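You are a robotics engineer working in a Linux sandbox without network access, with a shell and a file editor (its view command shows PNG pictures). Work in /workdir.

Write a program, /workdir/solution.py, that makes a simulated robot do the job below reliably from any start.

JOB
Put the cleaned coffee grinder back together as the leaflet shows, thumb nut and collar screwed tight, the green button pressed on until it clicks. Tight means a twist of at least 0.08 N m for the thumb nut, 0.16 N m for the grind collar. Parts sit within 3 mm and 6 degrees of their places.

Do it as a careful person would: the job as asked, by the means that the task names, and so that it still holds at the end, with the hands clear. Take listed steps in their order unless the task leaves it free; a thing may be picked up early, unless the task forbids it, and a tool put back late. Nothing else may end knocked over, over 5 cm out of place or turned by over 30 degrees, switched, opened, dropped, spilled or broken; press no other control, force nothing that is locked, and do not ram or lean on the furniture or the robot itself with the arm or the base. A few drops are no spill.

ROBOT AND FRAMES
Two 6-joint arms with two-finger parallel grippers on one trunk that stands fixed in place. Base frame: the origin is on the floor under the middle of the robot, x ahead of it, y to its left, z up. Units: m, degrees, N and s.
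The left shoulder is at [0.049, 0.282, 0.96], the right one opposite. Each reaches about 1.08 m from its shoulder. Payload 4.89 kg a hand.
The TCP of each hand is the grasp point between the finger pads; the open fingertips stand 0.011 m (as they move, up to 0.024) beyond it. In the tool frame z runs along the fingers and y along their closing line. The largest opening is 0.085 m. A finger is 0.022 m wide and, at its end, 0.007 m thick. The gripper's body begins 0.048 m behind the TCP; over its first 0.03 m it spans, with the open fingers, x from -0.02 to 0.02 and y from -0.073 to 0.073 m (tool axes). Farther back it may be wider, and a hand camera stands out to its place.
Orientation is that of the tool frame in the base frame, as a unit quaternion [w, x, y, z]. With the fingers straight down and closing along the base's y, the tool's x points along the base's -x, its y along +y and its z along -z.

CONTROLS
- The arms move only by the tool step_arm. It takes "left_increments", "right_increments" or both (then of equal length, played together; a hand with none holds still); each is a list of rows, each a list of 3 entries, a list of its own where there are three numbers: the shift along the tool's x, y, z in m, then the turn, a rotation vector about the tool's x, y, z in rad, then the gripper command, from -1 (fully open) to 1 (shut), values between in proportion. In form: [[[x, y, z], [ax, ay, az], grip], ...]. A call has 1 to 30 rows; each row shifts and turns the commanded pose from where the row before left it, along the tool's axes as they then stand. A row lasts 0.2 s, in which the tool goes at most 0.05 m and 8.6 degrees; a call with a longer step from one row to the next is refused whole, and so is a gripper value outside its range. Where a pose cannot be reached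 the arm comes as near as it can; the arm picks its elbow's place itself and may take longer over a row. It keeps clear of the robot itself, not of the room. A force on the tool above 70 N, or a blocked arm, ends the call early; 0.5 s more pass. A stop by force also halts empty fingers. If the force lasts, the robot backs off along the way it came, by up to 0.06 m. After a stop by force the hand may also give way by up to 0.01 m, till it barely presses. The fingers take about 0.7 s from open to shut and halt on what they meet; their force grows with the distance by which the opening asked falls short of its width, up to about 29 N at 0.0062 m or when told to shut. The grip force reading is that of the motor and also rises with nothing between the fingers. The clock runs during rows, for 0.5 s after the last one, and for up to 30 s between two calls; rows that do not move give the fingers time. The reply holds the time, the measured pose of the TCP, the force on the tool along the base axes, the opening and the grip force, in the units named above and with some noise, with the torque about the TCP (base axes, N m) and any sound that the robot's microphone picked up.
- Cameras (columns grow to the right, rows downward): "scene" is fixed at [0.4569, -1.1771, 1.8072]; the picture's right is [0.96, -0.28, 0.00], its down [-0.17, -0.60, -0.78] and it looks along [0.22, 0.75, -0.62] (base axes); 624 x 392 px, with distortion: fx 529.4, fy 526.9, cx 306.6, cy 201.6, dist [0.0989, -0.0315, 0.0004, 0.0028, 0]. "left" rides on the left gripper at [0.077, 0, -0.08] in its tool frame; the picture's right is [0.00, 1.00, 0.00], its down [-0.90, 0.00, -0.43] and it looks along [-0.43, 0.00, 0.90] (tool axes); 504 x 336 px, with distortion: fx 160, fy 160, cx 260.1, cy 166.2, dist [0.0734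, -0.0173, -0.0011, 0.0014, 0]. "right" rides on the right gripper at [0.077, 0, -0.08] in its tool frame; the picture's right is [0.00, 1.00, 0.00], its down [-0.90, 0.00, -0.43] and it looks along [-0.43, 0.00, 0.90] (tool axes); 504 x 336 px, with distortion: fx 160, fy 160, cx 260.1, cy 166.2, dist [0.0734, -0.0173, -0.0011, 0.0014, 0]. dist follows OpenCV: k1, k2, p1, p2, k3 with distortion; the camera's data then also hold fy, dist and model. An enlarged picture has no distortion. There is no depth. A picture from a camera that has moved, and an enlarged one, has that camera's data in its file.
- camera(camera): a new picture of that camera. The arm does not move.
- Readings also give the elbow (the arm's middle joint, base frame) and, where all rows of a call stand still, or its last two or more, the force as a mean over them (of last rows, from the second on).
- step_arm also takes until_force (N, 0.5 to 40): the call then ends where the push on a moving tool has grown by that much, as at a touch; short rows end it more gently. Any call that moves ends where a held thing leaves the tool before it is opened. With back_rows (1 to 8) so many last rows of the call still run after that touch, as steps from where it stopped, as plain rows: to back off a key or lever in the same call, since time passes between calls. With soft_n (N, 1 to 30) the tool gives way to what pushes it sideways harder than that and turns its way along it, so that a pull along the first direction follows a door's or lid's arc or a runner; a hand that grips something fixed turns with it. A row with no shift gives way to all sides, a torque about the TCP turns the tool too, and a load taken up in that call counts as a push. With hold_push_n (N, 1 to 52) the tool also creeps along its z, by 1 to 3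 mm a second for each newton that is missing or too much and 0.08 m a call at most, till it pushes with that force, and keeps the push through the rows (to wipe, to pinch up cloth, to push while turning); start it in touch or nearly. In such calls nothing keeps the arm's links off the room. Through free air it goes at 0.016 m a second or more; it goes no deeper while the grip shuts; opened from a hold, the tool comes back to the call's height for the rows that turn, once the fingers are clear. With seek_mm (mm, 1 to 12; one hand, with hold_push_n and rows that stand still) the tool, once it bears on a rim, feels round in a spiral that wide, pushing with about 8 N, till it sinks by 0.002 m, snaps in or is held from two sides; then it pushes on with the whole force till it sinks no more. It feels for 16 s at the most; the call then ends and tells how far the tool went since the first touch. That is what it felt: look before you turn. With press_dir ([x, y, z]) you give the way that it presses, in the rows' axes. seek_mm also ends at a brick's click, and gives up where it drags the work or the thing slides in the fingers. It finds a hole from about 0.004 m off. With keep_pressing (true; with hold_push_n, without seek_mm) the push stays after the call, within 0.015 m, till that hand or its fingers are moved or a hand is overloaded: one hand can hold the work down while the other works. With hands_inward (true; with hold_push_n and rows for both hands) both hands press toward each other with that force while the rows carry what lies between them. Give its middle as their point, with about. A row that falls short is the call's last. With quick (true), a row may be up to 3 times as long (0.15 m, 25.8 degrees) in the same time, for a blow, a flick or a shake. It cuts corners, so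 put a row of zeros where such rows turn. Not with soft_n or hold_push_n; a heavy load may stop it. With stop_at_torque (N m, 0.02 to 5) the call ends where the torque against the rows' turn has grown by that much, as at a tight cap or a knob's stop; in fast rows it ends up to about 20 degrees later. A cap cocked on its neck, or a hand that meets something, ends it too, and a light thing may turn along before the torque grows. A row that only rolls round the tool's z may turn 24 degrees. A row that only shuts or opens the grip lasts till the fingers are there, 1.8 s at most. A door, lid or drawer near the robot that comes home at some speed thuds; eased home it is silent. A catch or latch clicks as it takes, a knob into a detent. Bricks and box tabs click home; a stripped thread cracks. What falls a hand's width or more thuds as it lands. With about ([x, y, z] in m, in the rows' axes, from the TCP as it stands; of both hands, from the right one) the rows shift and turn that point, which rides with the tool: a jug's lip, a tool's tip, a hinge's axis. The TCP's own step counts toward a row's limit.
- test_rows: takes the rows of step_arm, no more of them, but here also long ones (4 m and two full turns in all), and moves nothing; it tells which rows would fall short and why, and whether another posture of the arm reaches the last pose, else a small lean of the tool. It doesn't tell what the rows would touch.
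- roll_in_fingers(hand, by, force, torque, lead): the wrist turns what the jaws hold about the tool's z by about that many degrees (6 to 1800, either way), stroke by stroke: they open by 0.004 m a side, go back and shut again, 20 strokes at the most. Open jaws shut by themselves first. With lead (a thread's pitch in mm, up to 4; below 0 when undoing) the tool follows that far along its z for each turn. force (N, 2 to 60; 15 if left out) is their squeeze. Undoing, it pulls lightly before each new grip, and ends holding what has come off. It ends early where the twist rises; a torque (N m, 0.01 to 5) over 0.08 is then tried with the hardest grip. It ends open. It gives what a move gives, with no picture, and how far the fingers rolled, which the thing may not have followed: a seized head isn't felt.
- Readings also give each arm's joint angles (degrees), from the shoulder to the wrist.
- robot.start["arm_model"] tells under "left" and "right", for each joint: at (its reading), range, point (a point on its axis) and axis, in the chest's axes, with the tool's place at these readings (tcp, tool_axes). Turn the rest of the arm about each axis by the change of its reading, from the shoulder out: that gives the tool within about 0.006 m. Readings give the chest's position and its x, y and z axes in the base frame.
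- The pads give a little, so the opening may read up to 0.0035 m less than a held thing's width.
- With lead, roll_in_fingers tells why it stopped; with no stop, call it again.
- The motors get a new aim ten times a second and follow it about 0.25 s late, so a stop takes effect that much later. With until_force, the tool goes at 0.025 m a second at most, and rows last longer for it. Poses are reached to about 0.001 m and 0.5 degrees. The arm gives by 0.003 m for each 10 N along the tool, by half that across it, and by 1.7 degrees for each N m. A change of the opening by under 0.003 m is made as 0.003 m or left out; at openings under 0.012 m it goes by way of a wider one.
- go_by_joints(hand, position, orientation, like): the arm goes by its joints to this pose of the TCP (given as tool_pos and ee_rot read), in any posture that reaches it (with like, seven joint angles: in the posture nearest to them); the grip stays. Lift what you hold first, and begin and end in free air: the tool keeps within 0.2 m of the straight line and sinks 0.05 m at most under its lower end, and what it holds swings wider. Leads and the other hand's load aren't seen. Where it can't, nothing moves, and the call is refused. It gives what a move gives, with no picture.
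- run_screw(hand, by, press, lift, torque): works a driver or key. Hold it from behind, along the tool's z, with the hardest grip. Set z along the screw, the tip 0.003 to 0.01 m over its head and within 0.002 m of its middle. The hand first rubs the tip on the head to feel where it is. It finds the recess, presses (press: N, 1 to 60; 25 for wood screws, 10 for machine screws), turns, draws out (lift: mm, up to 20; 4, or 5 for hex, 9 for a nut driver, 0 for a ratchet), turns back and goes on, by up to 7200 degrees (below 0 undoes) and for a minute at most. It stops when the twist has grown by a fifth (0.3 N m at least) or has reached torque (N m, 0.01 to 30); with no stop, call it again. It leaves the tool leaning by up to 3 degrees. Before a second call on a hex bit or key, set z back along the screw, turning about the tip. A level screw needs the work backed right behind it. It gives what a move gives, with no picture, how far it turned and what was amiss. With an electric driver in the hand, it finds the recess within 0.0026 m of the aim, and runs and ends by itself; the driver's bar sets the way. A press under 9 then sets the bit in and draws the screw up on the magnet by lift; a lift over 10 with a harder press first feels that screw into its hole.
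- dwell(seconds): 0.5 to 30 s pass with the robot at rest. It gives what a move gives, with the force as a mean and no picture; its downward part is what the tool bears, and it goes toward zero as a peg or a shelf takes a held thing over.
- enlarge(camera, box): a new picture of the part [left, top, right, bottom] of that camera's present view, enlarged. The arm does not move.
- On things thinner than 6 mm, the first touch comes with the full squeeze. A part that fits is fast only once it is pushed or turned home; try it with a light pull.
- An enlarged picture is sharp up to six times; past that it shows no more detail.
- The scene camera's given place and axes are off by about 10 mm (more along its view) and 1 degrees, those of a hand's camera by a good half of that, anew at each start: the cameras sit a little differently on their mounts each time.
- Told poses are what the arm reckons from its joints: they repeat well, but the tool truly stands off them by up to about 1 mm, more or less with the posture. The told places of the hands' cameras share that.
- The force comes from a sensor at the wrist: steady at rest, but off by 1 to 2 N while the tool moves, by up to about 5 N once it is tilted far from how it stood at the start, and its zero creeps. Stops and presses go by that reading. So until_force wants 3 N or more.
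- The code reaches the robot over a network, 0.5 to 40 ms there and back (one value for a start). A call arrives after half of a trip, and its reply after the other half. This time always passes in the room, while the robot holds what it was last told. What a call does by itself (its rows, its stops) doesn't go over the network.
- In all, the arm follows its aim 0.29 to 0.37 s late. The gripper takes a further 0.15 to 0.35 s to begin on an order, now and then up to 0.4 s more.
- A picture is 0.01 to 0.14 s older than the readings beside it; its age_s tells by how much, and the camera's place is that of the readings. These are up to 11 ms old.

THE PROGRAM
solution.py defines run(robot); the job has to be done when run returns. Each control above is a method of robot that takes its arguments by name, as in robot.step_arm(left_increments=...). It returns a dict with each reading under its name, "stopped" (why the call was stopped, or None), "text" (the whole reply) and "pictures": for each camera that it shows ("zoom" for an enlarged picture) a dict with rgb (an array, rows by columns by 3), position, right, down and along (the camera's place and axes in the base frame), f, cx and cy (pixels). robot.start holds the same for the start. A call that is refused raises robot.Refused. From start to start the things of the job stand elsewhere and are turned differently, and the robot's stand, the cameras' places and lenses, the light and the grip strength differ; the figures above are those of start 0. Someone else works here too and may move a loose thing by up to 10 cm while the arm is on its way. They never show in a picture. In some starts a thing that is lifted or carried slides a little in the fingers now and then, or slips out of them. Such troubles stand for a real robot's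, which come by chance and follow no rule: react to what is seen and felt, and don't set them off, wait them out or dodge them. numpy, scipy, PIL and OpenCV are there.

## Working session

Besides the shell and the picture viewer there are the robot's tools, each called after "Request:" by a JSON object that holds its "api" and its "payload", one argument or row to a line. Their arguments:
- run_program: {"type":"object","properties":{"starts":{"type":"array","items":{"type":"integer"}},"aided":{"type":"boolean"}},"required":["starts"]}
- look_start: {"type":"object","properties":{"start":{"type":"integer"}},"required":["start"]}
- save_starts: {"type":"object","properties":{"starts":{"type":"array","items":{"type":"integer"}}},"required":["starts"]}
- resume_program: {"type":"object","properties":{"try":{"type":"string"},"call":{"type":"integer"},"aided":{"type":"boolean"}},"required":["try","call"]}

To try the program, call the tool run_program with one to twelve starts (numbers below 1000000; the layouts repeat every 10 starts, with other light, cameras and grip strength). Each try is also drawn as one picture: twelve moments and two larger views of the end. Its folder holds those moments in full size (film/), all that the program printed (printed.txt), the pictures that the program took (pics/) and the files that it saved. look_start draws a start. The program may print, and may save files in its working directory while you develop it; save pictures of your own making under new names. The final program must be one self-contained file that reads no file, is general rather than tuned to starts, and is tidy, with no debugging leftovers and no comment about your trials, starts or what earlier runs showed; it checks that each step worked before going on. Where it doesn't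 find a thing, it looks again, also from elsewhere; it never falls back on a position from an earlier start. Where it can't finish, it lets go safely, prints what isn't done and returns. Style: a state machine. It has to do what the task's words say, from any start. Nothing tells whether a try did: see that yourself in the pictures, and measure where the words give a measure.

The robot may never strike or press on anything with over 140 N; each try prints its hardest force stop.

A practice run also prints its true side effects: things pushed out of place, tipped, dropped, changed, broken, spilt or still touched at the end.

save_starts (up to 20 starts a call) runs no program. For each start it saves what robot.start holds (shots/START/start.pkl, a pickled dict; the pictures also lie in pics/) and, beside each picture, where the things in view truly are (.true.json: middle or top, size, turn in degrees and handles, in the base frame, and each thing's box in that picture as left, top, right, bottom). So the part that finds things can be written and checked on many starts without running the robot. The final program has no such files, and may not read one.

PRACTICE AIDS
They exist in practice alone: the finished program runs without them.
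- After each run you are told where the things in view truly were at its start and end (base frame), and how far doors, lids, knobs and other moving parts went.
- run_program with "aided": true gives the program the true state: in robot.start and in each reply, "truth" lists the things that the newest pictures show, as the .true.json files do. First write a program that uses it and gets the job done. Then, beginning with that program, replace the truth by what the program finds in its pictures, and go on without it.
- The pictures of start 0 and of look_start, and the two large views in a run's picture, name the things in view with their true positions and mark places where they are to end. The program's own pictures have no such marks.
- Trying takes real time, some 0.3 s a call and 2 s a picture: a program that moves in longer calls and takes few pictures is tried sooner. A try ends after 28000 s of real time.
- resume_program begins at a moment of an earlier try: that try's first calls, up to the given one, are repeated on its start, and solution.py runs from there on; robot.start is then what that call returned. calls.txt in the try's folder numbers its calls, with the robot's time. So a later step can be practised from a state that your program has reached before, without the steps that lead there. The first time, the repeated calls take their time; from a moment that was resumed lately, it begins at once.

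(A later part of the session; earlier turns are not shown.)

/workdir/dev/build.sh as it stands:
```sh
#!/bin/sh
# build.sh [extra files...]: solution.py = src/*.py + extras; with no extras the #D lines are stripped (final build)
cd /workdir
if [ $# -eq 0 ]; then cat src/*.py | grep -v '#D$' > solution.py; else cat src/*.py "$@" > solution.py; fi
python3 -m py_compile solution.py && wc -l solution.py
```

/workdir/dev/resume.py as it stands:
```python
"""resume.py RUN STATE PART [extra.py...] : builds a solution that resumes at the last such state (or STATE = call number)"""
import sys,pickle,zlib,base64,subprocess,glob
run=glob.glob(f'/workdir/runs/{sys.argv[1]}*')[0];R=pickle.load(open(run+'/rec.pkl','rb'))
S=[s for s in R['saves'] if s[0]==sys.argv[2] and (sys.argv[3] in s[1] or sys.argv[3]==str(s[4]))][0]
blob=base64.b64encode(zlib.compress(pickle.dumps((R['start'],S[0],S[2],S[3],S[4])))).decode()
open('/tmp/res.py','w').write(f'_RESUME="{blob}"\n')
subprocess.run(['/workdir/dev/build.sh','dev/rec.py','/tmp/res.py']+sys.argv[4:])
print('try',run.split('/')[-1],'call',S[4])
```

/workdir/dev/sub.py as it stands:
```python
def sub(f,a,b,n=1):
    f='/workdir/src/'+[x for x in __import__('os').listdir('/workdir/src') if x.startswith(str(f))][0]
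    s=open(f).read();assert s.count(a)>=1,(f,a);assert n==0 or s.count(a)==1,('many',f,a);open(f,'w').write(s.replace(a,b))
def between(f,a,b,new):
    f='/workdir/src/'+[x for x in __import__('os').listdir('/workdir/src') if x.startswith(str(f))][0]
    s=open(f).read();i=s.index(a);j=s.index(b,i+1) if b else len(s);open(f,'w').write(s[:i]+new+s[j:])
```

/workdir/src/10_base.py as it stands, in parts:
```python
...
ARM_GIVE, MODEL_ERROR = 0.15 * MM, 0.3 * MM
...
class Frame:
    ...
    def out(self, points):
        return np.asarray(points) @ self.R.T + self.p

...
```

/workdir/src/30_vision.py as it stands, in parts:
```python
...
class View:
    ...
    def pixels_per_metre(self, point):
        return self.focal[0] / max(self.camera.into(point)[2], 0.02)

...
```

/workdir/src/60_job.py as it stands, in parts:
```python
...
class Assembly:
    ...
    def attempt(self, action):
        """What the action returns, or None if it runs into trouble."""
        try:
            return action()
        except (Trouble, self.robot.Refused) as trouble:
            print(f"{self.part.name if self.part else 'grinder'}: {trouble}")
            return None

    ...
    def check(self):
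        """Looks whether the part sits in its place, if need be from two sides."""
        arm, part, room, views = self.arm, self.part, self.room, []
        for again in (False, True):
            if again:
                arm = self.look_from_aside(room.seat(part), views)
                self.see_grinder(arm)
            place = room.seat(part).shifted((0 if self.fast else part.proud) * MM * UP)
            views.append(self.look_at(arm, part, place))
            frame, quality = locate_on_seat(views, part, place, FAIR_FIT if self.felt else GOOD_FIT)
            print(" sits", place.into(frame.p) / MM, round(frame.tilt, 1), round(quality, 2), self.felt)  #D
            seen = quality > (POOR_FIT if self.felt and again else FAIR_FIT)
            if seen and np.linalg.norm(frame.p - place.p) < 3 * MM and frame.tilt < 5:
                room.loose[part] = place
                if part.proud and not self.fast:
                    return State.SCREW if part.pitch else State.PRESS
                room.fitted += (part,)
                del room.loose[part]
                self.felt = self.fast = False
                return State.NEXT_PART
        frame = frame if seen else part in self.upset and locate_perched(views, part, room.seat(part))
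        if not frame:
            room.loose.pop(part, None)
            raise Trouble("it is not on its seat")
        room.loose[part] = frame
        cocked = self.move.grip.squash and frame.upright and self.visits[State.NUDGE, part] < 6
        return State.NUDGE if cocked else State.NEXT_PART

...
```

```bash
cd /workdir && cat src/30_vision.py; head -40 runs/044_start92/log.txt; grep -n "" runs/044_start92/calls.txt | tail -12
```

```text
# ---------------------------------------------------------------- pictures

def told_camera(picture):
    axes = np.array([picture["right"], picture["down"], picture["along"]], float).T
    return Frame(np.array(picture["position"], float), Rotation.from_matrix(axes).as_matrix())


def sample(image, pixels, interpolation=cv2.INTER_LINEAR):
    flat = np.clip(pixels.reshape(-1, 2), -9, 9999).astype(np.float32)
    padded = np.resize(flat, (len(flat) // 1000 + 1, 1000, 2))
    values = cv2.remap(image, padded, None, interpolation, borderMode=cv2.BORDER_REPLICATE)
    return values.reshape(-1, *image.shape[2:])[:len(flat)].reshape(*pixels.shape[:-1], *image.shape[2:])


def ramp(value, none, full):
    return np.clip((value - none) / (full - none), 0, 1)


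def colour_maps(image):
    """Colour classes by two ratios that hardly change with the light."""
    red, green, blue = np.moveaxis(image, -1, 0)
    redness, yellowness = (red - green) / (red + green + 4), (green - blue) / (green + blue + 4)
    grey = ramp(yellowness, 0.26, 0.16) * ramp(np.abs(redness - 0.05), 0.25, 0.15)
    deep = ramp(yellowness, 0.42, 0.54)
    return {"grey": grey,
            "white": grey * ramp(green, 14, 34),
            "black": np.maximum(grey * ramp(green, 70, 30), ramp(red, 16, 8)),
            "wood": ramp(yellowness, 0.16, 0.25) * ramp(yellowness, 0.66, 0.54) * ramp(np.abs(redness - 0.24), 0.2, 0.14),
            "vivid": np.maximum(deep * ramp(redness, 0.02, 0.1), ramp(redness, 0.38, 0.48)),
            "orange": deep * ramp(redness, 0.28, 0.35),
            "red": ramp(redness, 0.4, 0.5) * ramp(yellowness, 0.62, 0.5),
            "green": ramp(redness, -0.08, -0.22),
            "ticks": grey * ramp(green / (cv2.morphologyEx(green, cv2.MORPH_OPEN, np.ones((11, 11))) + 8), 1.5, 2.2)}


def edge_strength(change, contrast):
    return np.where(contrast.any(-1), np.maximum((change * contrast).sum(-1), 0), np.linalg.norm(change, axis=-1))


class View:
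    """A picture, the place of its camera and the solids that hide things in it."""

    def __init__(self, picture, camera, blockers=()):
        self.camera, self.blockers = camera, list(blockers)
        self.focal = np.array([picture["f"], picture.get("fy", picture["f"])])
        self.centre = np.array([picture["cx"], picture["cy"]])
        self.distortion = picture.get("dist", (0.0, 0.0))
        self.image = cv2.GaussianBlur(np.asarray(picture["rgb"], np.float32), (0, 0), 0.8)
        self.size = np.array(self.image.shape[1::-1])
        self.cache = {}

    def project(self, points):
        local = self.camera.into(points)
        flat = local[..., :2] / np.maximum(local[..., 2:], 1e-3)
        square = np.minimum((flat ** 2).sum(-1, keepdims=True), 4)
        return flat * (1 + self.distortion[0] * square + self.distortion[1] * square ** 2) * self.focal + self.centre

    def holds(self, pixels, border=4):
        return ((pixels > border) & (pixels < self.size - 1 - border)).all(-1)

    def pixels_per_metre(self, point):
        return self.focal[0] / max(self.camera.into(point)[2], 0.02)

    def slopes(self, blur):
        """Gradients of the colour's logarithm along the columns and the rows."""
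        if blur not in self.cache:
            soft = cv2.GaussianBlur(np.log(self.image + 8), (0, 0), blur)
            self.cache[blur] = [cv2.Sobel(soft, -1, a, 1 - a) * blur / 8 for a in (1, 0)]
        return self.cache[blur]

    def colour(self, name):
        """How much each pixel has the named colour, from 0 to 1."""
        if name.startswith("not "):
            return 1 - self.colour(name[4:])
        if name not in self.cache:
            self.cache.update(colour_maps(self.image))
        return self.cache[name]

    def share(self, name, points):
        """How much of each set of points in the picture shows the colour; 0 where most lie outside."""
        pixels = self.project(points)
        inside = self.holds(pixels, 0)
        return (sample(self.colour(name), pixels) * inside).sum(-1) / np.maximum(inside.sum(-1), 0.6 * inside.shape[-1])

    def outline(self, edges, frame):
        """The edge samples in sight: their points, their normals in the picture, their contrast."""
        eye = frame.into(self.camera.p)
        rows = edges(eye)
        across = unit(np.cross(rows[:, TANGENT], rows[:, POINT] - eye))
        across *= np.sign((across * rows[:, OUTWARD]).sum(1))[:, None]
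        points = frame.out(rows[:, POINT] + across * rows[:, FILLET, None])
        pixels = self.project(points)
        along = unit(self.project(points + 1e-4 * rows[:, TANGENT] @ frame.R.T) - pixels)
        normal = np.stack([along[:, 1], -along[:, 0]], 1)
        normal *= np.sign((normal * (self.project(points + 1e-4 * across @ frame.R.T) - pixels)).sum(1))[:, None]
        seen = self.holds(pixels) & ~hidden(points, self.camera.p, self.blockers)
        return points[seen], normal[seen], rows[seen, CONTRAST]

    def edge_support(self, edges, frame, shifts, blur):
        """For each shift of the frame and each edge sample, how well the picture's slopes agree (up to 1)."""
        points, normal, contrast = self.outline(edges, frame)
        if not len(points):
            return np.zeros((len(shifts), 0))
        pixels = self.project(points + shifts[:, None])
        dx, dy = (sample(slope, pixels) for slope in self.slopes(blur))
        outward = dx * normal[:, :1] + dy * normal[:, 1:]
        agreement = (outward ** 2).sum(-1) / ((dx ** 2 + dy ** 2).sum(-1) + 1e-9)
        strength = edge_strength(outward, contrast)
        return (2 * agreement - 1) * strength / (strength + 0.08)

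    def find_edges(self, pixels, normal, contrast, reach):
        """The offset of the best edge along each normal, and whether there is one."""
        offsets = span(reach + 1.5, 0.5)
        colours = sample(self.image, pixels[:, None] + normal[:, None] * offsets[:, None], cv2.INTER_CUBIC)
        change, offsets = colours[:, 4:] - colours[:, :-4], offsets[3:-3]
        strength = edge_strength(change, contrast[:, None])
        before, here, after = strength[:, :-2], strength[:, 1:-1], strength[:, 2:]
        peaks = here * (here >= before) * (here > after)
        best = np.arange(len(here)), (peaks / (1 + (offsets / reach) ** 2)).argmax(1)
        between = (before[best] - after[best]) / np.minimum(before[best] - 2 * here[best] + after[best], -1e-6)
        return offsets[best[1]] + 0.25 * np.clip(between, -1, 1), peaks[best] > 2.5


def best_shift(views, edges, frame, shifts, step):
    """The frame moved by that one of the shifts at which its edges are best supported."""
    columns = []
    for view in views:
        blur = max(1, round(0.6 * step * view.pixels_per_metre(frame.p)))
        columns.append(view.edge_support(edges, frame, shifts, blur))
    table = np.hstack(columns)
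    score = table.sum(1) / max(table.shape[1], 20)
    return frame.shifted(shifts[score.argmax()]), float(score.max())


def fit_edges(views, edges, start, freedom, prior=None, reaches=(7, 4, 2.5, 2.5)):
    """Fits a frame so that its edges lie on those of the pictures.

    `freedom` holds how far it may plausibly be from the prior: three shifts (mm) and three
    turns (degrees). Returns the frame and the share of the edge samples that were matched.
    """
    prior, freedom = prior or start, np.array(freedom, float)
    free = freedom > 0
    change = np.r_[(start.p - prior.p) / MM, np.degrees(Rotation.from_matrix(start.R @ prior.R.T).as_rotvec())]

    def misses(values):
        change[free] = values
        frame = prior.nudged(change)
        return np.concatenate([((view.project(frame.out(local)) - pixels) * normal).sum(1)
                               for view, local, pixels, normal in matches])

    for reach in reaches:
        frame, matches, total = prior.nudged(change), [], 0
        for view in views:
            points, normal, contrast = view.outline(edges, frame)
            if len(points):
                pixels = view.project(points)
                offset, found = view.find_edges(pixels, normal, contrast, reach)
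                pixels = pixels + normal * offset[:, None]
                matches.append((view, frame.into(points[found]), pixels[found], normal[found]))
                total += len(points)
        if sum(len(match[1]) for match in matches) < 12:
            return start, 0.0
        tolerance = np.concatenate([np.full(len(local), max(1, MODEL_ERROR * view.pixels_per_metre(frame.out(local[0]))))
                                    for view, local, _, _ in matches])
        for width in (reach / 2, reach / 4):
            weight = 3 / np.sqrt(1 + (misses(change[free]) / width) ** 2) / reach / tolerance
            result = least_squares(lambda x: np.r_[misses(x) * weight, x / freedom[free]], change[free], method="lm")
            left_over = misses(result.x)
    return prior.nudged(change), float((np.abs(left_over) < tolerance).sum() / total)


def calibrate_on_fingers(pictures, nominal, opening):
    """The camera's true frame in the tool frame, and the quality of that fit."""
    views = [View(picture, nominal) for picture in pictures]
    rows = pad_edges(opening)
    tool = Frame()
    for half, step in ((24 * MM, 1.5 * MM), (2.5 * MM, 0.5 * MM)):
        tool, _ = best_shift(views, lambda eye: rows, tool, grid(*[span(half, step)] * 3), step)
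    tool, quality = fit_edges(views, lambda eye: rows, tool, (9, 9, 9, 1, 1, 1), reaches=(9, 7, 5, 4, 2.5, 2.5))
    return tool.inverse() @ nominal, quality
[99] recover [99] survey grinder scores [np.float64(0.41), np.float64(0.38), np.float64(0.37), np.float64(0.33)] 0.48 [ 0. -3.  0.]
grinder [859.74 -52.64 823.25] 175.2601084051287
[106] search  seen finger guard [0.35 0.5 ] 0.96
 seen cone burr [0.23 0.2 ] 0.89
 seen thumb nut [0.06 0.36] 0.97
 seen hopper lid [ 0.46 -1.42] 0.8
 seen gasket [ 0.07 -0.08] 0.99
 seen ring burr [0.45 0.39] 0.96
 seen grind collar [0.65 0.59] 0.89
 seen bean hopper [0.19 0.36] 0.94
 lies paddle wheel 180/0:0.15 0/0:0.15
 lies paddle wheel 0/0:0.14 180/0:0.14
 lies paddle wheel 180/0:0.13 0/0:0.12
 lies paddle wheel 180/0:0.16 0/0:0.15
 lies paddle wheel 180/0:0.18 0/0:0.14
 lies paddle wheel 180/0:0.19 0/0:0.13
 lies paddle wheel 180/0:0.21 0/0:0.12
 lies paddle wheel 180/0:0.22 0/0:0.17
 lies paddle wheel 180/0:0.21 0/0:0.18
 lies paddle wheel 180/0:0.20 0/0:0.14
 lies paddle wheel 180/0:0.15 0/0:0.08
 lies paddle wheel 180/0:0.41 0/0:0.31
 lies paddle wheel 180/0:0.13 0/0:0.11
 lies paddle wheel 0/0:0.49 180/0:0.32
 lies paddle wheel 0/0:0.26 180/0:0.20
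 lies paddle wheel 180/0:0.20 0/0:0.19
 lies paddle wheel 0/0:0.13 180/0:0.11
 lies paddle wheel 0/0:0.20 180/0:0.14
missing ['paddle wheel']
[140] search  lies paddle wheel 180/0:0.39 0/0:0.29
 lies paddle wheel 0/0:0.41 180/0:0.35
 lies paddle wheel 180/0:0.16 0/0:0.14
 lies paddle wheel 180/0:0.14 0/0:0.12
 lies paddle wheel 0/0:0.34 180/0:0.12
 lies paddle wheel 180/0:0.15 0/0:0.11
 lies paddle wheel 180/0:0.26 0/0:0.14
 lies paddle wheel 180/0:0.15 0/0:0.10
 lies paddle wheel 180/0:0.14 0/0:0.06
 lies paddle wheel 180/0:0.19 0/0:0.16
 lies paddle wheel 180/0:0.15 0/0:0.13
218:218 215.8 s enlarge
219:219 215.9 s enlarge
220:220 216.1 s enlarge
221:221 216.3 s enlarge
222:222 216.5 s enlarge
223:223 216.6 s enlarge
224:224 219.6 s step_arm
225:225 223.2 s step_arm
226:226 224.4 s step_arm
227:227 224.5 s enlarge
228:228 224.5 s enlarge
229:229 224.7 s enlarge
```

```bash
cd /workdir && cat src/10_base.py src/50_arm.py
```

```text
"""Puts the coffee grinder together in the order of its leaflet.

The hand cameras are calibrated on the fingers, the counter is surveyed, and then a
state machine takes each part through: plan, approach, grasp, carry, align, seat, check.
Lengths are in metres, angles in degrees; tables of dimensions are in millimetres.
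"""
import itertools
from collections import Counter
from dataclasses import dataclass, field, replace
from enum import Enum, auto

import cv2
import numpy as np
from scipy.optimize import least_squares
from scipy.spatial import KDTree
from scipy.spatial.transform import Rotation

MM = 1e-3
UP, LEVEL = np.array([0.0, 0.0, 1.0]), np.array([1.0, 1.0, 0.0])
COUNTER_HEIGHT, COUNTER_DEPTH = 0.822, 0.423
FULL_OPENING = 0.085
SIGHTING_SCORE, POOR_FIT, FAIR_FIT, CLEAR_FIT, GOOD_FIT = 0.15, 0.33, 0.45, 0.6, 0.86
FAIR_SUPPORT, PERCHED_SUPPORT, CLEAR_SUPPORT = 0.27, 0.42, 0.5
TRAVEL_STEP, TURN_STEP = 0.04, 7.5
LEANS = (0, -10, 10, -20, 20, -30, 30, -40, 40)
SPINS = np.arange(0, 360, TURN_STEP)
ARM_GIVE, MODEL_ERROR = 0.15 * MM, 0.3 * MM


# ---------------------------------------------------------------- geometry

def unit(v):
    return v / np.maximum(np.linalg.norm(v, axis=-1, keepdims=True), 1e-12)


def wrap(angle, period=360.0):
    return (angle + period / 2) % period - period / 2


def heading(v):
    return np.degrees(np.arctan2(v[..., 1], v[..., 0]))


def turn(axis, angle):
    """Rotation matrix, or a stack of them, about a coordinate axis."""
    vector = np.radians(np.asarray(angle, float))[..., None] * np.eye(3)["xyz".index(axis)]
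    return Rotation.from_rotvec(vector).as_matrix()


def tool_axes(yaw, lean):
    """Fingers down, tipped by `lean` about their level closing line to point towards `yaw`."""
    return turn("z", yaw) @ turn("y", -np.asarray(lean, float)) @ np.diag([-1.0, 1.0, -1.0])


@dataclass
class Frame:
    p: np.ndarray = field(default_factory=lambda: np.zeros(3))
    R: np.ndarray = field(default_factory=lambda: np.eye(3))

    def __matmul__(self, other):
        return Frame(self.out(other.p), self.R @ other.R)

    def out(self, points):
        return np.asarray(points) @ self.R.T + self.p

    def into(self, points):
        return (np.asarray(points) - self.p) @ self.R

    def inverse(self):
        return Frame(-self.p @ self.R, self.R.T)

    def shifted(self, by):
        return Frame(self.p + by, self.R)

    def swung(self, centre, angle):
        """Turned about the vertical through a point."""
        return Frame(centre, turn("z", angle)) @ Frame(-centre) @ self

    def nudged(self, change):
        """Shifted by change[:3] (mm) and turned by change[3:] (degrees), in the outer axes."""
        spin = Rotation.from_rotvec(np.radians(change[3:])).as_matrix()
        return Frame(self.p + change[:3] * MM, spin @ self.R)

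    @property
    def yaw(self):
        return float(heading(self.R[:, 0]))

    @property
    def tilt(self):
        return float(np.degrees(np.arccos(np.clip(self.R[2, 2], -1, 1))))

    @property
    def upright(self):
        return self.tilt < 25

    @property
    def lying(self):
        return 25 <= self.tilt < 170


CAMERA_MOUNT = Frame(np.array([0.077, 0.0, -0.08]), turn("y", -25.47) @ turn("z", 90))


def grid(*axes):
    return np.stack(np.meshgrid(*axes, indexing="ij"), -1).reshape(-1, len(axes))


def span(half, step):
    count = int(round(half / step))
    return np.arange(-count, count + 1) * step


def fingertip_reach(opening):
    """How far the fingertips stand beyond the TCP: the fingers swing on a link."""
    link = 0.05715
    return 0.024 - link + np.sqrt(link ** 2 - (opening / 2 - 0.0058) ** 2)


class Kinematics:
    """Closed-form reach test for one arm in its elbow-up posture."""

    def __init__(self, model, chest):
        point, axis = np.array(model["point"]), np.array(model["axis"])
        self.base = point[0] + chest
        self.sideways = (point - point[0]) @ axis[1]
        in_plane = point - np.outer(self.sideways, axis[1])
        self.upper, self.fore = np.linalg.norm(in_plane[[3, 4]] - in_plane[[1, 3]], axis=1)
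        self.wrist, self.hand = np.abs(axis[5:] @ (model["tcp"] - point[5]))

    def solve(self, p, R):
        """For stacks of tool poses: spare reach, pan, roll and the wrist's and elbow's places."""
        z = R[:, :, 2]
        centre = p - self.hand * z
        flat = np.linalg.norm((centre - self.base)[:, :2], axis=1)
        pan = heading(centre - self.base) - np.degrees(np.arcsin(np.clip(self.sideways[6] / flat, -1, 1)))
        ahead, left = turn("z", pan)[:, :, 0], turn("z", pan)[:, :, 1]
        link = unit(np.cross(z, left))
        knuckle = centre - self.wrist * link
        out, rise = ((knuckle - self.base) * ahead).sum(1), knuckle[:, 2] - self.base[2]
        stretch = np.hypot(out, rise)
        bend = (self.upper ** 2 + stretch ** 2 - self.fore ** 2) / (2 * self.upper * stretch)
        slope = np.arctan2(rise, out) + np.arccos(np.clip(bend, -1, 1))
        elbow = self.base + self.upper * (np.cos(slope)[:, None] * ahead + np.sin(slope)[:, None] * UP)
        forearm_end = knuckle + (self.sideways[4] - self.sideways[5]) * left
        roll = np.degrees(np.arctan2(-(R[:, :, 1] * link).sum(1), -(R[:, :, 0] * link).sum(1)))
        spare = np.minimum(self.upper + self.fore - stretch, stretch - 0.25)
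        return spare, pan, roll, (centre, knuckle, forearm_end, elbow)


# ---------------------------------------------------------------- an arm with its hand and camera

class Arm:
    def __init__(self, robot, side):
        self.robot, self.side = robot, side
        self.outward = 1 if side == "left" else -1
        self.reply = robot.start
        self.kinematics = Kinematics(robot.start["arm_model"][side], np.array(robot.start["chest position"]))
        self.lens = robot.start["pictures"][side]
        self.mount = CAMERA_MOUNT
        self.grip = -1.0
        self.sounds = ""

    def read(self, name):
        return np.array(self.reply[f"{self.side}_{name}"], float)

    @property
    def pose(self):
        return Frame(self.read("tool_pos"), Rotation.from_quat(np.roll(self.read("ee_rot"), -1)).as_matrix())

    @property
    def opening(self):
        return float(self.read("grip_width"))

    @property
    def force(self):
        return self.read("mean force" if f"{self.side}_mean force" in self.reply else "wrist_force")

    @property
    def holding(self):
        return self.opening > 1.5 * MM and self.read("grasp_force") > 0.8

    def step(self, rows, **options):
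        """Plays the rows. Returns why they were stopped, if they were."""
        for first in range(0, len(rows), 30):
            self.reply = self.robot.step_arm(**{f"{self.side}_increments": rows[first:first + 30]}, **options)
            self.sounds += str(self.reply.get("heard", ""))
            if self.reply["stopped"]:
                return self.reply["stopped"]
        return None

    def follow(self, frames, rest=0, **options):
        """Takes the tool through the frames, one a row unless that is too far, then rests some rows."""
        poses = [self.pose]
        for frame in frames:
            change = angle_change(poses[-1], frame)
            rows = int(max(np.linalg.norm(frame.p - poses[-1].p) / 0.049, np.linalg.norm(change) / 8.4)) + 1
            poses += blend(poses[-1], frame, rows, change)
        poses += poses[-1:] * rest
        stopped = self.step([[a.into(b.p).tolist(), Rotation.from_matrix(a.R.T @ b.R).as_rotvec().round(9).tolist(), self.grip]
                             for a, b in zip(poses, poses[1:])], **options)
        if stopped and "left the tool" in stopped and self.holding:
            gaps = [np.linalg.norm(frame.p - self.pose.p) + 0.1 * np.linalg.norm(frame.R - self.pose.R) for frame in frames]
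            return self.follow(frames[np.argmin(gaps):], rest, **options) if gaps else None
        return stopped

    def go(self, goal, step=0.02, start=None, **options):
        """Goes to a pose in a straight line; with a start, along the line from there."""
        start = start or self.pose
        change = angle_change(start, goal)
        rows = int(max(np.linalg.norm(goal.p - start.p) / step, np.linalg.norm(change) / TURN_STEP)) + 1
        return self.follow(blend(start, goal, rows, change), **options)

    def shift(self, by, step=0.02, **options):
        return self.go(self.pose.shifted(by), step, **options)

    def bear_on(self, way, force, frames=(), rest=5, **options):
        """Follows the frames while the tool presses the given way."""
        return self.follow(frames, rest, hold_push_n=force, press_dir=(way @ self.pose.R).tolist(), **options)

    def twist(self, centre):
        """The torque on the tool about the vertical through a point."""
        return (self.read("wrist_torque") + np.cross(self.pose.p - centre, self.force))[2]

    def steady_twist(self, centre):
        values = []
        for _ in range(3):
            self.follow([], rest=2)
            values.append(self.twist(centre))
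        return np.mean(values)

    def set_fingers(self, *openings):
        """Drives the fingers to each of the openings in turn."""
        grips = np.clip(1 - 2 * np.array(openings) / FULL_OPENING, -1, 1).tolist()
        self.grip = grips[-1]
        if self.step([[[0.0] * 3, [0.0] * 3, grip] for grip in grips + [self.grip] * 2]):
            self.follow([], rest=3)

    def zoom(self, point, radius):
        """An enlarged picture of a ball round the point."""
        lens = View(self.lens, self.pose @ self.mount)
        half = lens.size / 2 * np.clip(2 * radius * lens.pixels_per_metre(point) / lens.size[1], 1 / 6, 1)
        middle = np.clip(lens.project(point), half, lens.size - half)
        box = np.clip(np.r_[middle - half, middle + half], 0, np.tile(lens.size, 2))
        return self.robot.enlarge(camera=self.side, box=box.tolist())["pictures"]["zoom"]

    def look(self, point=None, radius=None, blockers=()):
        """A view from the hand's camera: the whole of it, or enlarged round a point."""
        picture = self.zoom(point, radius) if radius else self.robot.camera(camera=self.side)["pictures"][self.side]
        tool = Frame(self.pose.p, told_camera(picture).R @ CAMERA_MOUNT.R.T)
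        return View(picture, tool @ self.mount, [hand_solid(tool, self.opening), *blockers])

    def look_in_hand(self, point, radius):
        """An enlarged view round a point, both in the tool frame."""
        return View(self.zoom(self.pose.out(point), radius), self.mount, [hand_solid(Frame(), self.opening)])

    def calibrate(self):
        """Measures how the camera sits on the open hand. Returns whether that worked."""
        pictures = [self.zoom(self.pose.out([0, side * 0.046, -0.01]), 0.027) for side in (-1, 1)]
        self.mount, quality = calibrate_on_fingers(pictures, CAMERA_MOUNT, self.opening)
        return quality > 0.7
```

```bash
cd /workdir && python3 - <<'E'
import sys; sys.path.insert(0,'dev')
from sub import *
sub(30,"""        tolerance = np.concatenate([np.full(len(local), max(1, MODEL_ERROR * view.pixels_per_metre(frame.out(local[0]))))
                                    for view, local, _, _ in matches])""","""        tolerance = np.concatenate([np.full(len(local), max(1, MODEL_ERROR * view.pixels_per_metre(frame.out(local[0]))))
                                    for view, local, _, _ in matches if len(local)])""")
sub(60,"""        except (Trouble, self.robot.Refused) as trouble:
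""","""        except Exception as trouble:
            if not isinstance(trouble, (Trouble, self.robot.Refused)): raise  #D
""")
E
ls runs/044_start92/pics | tail -8; cat dev/pp.py
```

```text
251_zoom.json
251_zoom.png
256_zoom.json
256_zoom.png
257_zoom.json
257_zoom.png
258_zoom.json
258_zoom.png
"""pp.py RUN:N ... -> /tmp/m.png of those views"""
import sys,pickle,glob,os,cv2
sys.path.insert(0,'/workdir/dev');from mont import mont
F=[]
for a in sys.argv[1:]:
    run,ns=a.split(':');R=pickle.load(open(glob.glob(f'/workdir/runs/{run}')[0]+'/rec.pkl','rb'))
    for n in ns.split(','):
        v=min(R['views'],key=lambda v:abs(v['n']-int(n)));im=cv2.imdecode(v['pic']['rgb'],1)[:,:,::-1].copy();cv2.putText(im,f"{run[-3:]} {v['n']} {v['state']}",(3,18),0,.6,(0,255,255),1);F.append(im)
W=int(os.environ.get('W',336));mont(F,'/tmp/m.png',min(len(F),1520//W),float(os.environ.get('G',.6)),(W,W*2//3))
```

```bash
cd /workdir && python3 dev/pp.py 044_start92:223,227,228,229 && echo ok
```

```text
ok
```

View /tmp/m.png

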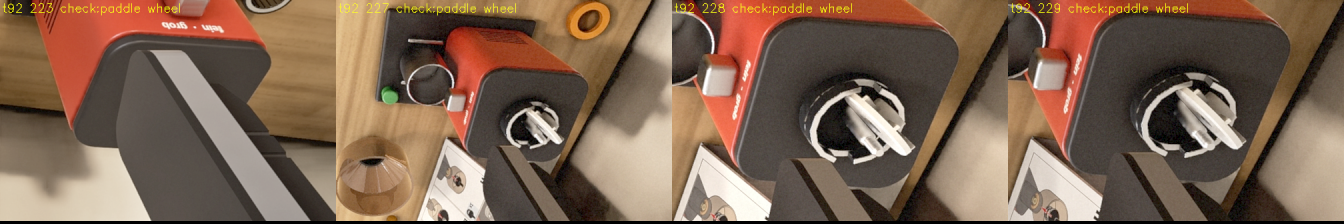

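```bash
cd /workdir && python3 - <<'E'
import sys; sys.path.insert(0,'dev')
from sub import *
sub(60,"""            if again:
                arm = self.look_from_aside""","""            if again or part in room.missing:
                arm = self.look_from_aside""")
E
python3 dev/resume.py 042_start92 recover 99
```

```text
2207 solution.py
try 042_start92 call 99
```

Request:
{"api": "resume_program", "payload": {
  "try": "042_start92",
  "call": 99,
  "aided": true
}}

```text
start 92: the program ran to its end; ended at 393 s after 175 calls; force stops 0; side effects: none; picture: runs/045_start92/film.png
truly, at the start (base frame, m): grinder body middle [0.82, -0.048, 0.917], turned -95.0 degrees; paddle wheel middle [0.73, 0.1, 0.828], turned 35.0 degrees; cone burr middle [0.805, 0.068, 0.831], turned -111.0 degrees; ring burr middle [0.876, 0.087, 0.835], turned -9.0 degrees; gasket middle [0.994, 0.011, 0.827], turned -77.0 degrees; bean hopper middle [0.711, -0.205, 0.864], turned -74.0 degrees; finger guard middle [0.746, 0.324, 0.849], turned -161.0 degrees; hopper lid middle [0.642, -0.528, 0.836], turned 164.0 degrees; grounds cup middle [1.001, 0.223, 0.857], turned -166.0 degrees; thumb nut middle [0.753, -0.358, 0.829], turned 104.0 degrees; grind collar middle [0.825, 0.235, 0.847], turned 112.0 degrees; start button middle [0.901, 0.177, 0.829], turned 84.0 degrees; leaflet middle [0.888, -0.402, 0.955], turned -100.0 degrees
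truly, at the end (base frame, m): grinder body middle [0.82, -0.048, 0.917], turned -95.0 degrees; paddle wheel middle [0.869, -0.043, 0.992], turned -64.0 degrees; cone burr middle [0.805, 0.068, 0.831], turned -111.0 degrees; ring burr middle [0.876, 0.087, 0.835], turned -9.0 degrees; gasket middle [0.994, 0.011, 0.827], turned -77.0 degrees; bean hopper middle [0.711, -0.205, 0.864], turned -74.0 degrees; finger guard middle [0.746, 0.324, 0.849], turned -161.0 degrees; hopper lid middle [0.642, -0.528, 0.836], turned 164.0 degrees; grounds cup middle [0.774, -0.046, 0.871], turned -171.0 degrees; thumb nut middle [0.753, -0.358, 0.829], turned 104.0 degrees; grind collar middle [0.825, 0.235, 0.847], turned 112.0 degrees; start button middle [0.735, -0.093, 0.844], turned 87.0 degrees
truly, parts that move: top plan drawer slides from 0 (shut) to 306 (open) mm: 0 at the start, 0 to 0 on the way, 0 at the end
last finish:paddle wheel calls 274 time 392.6 cpu 155
```

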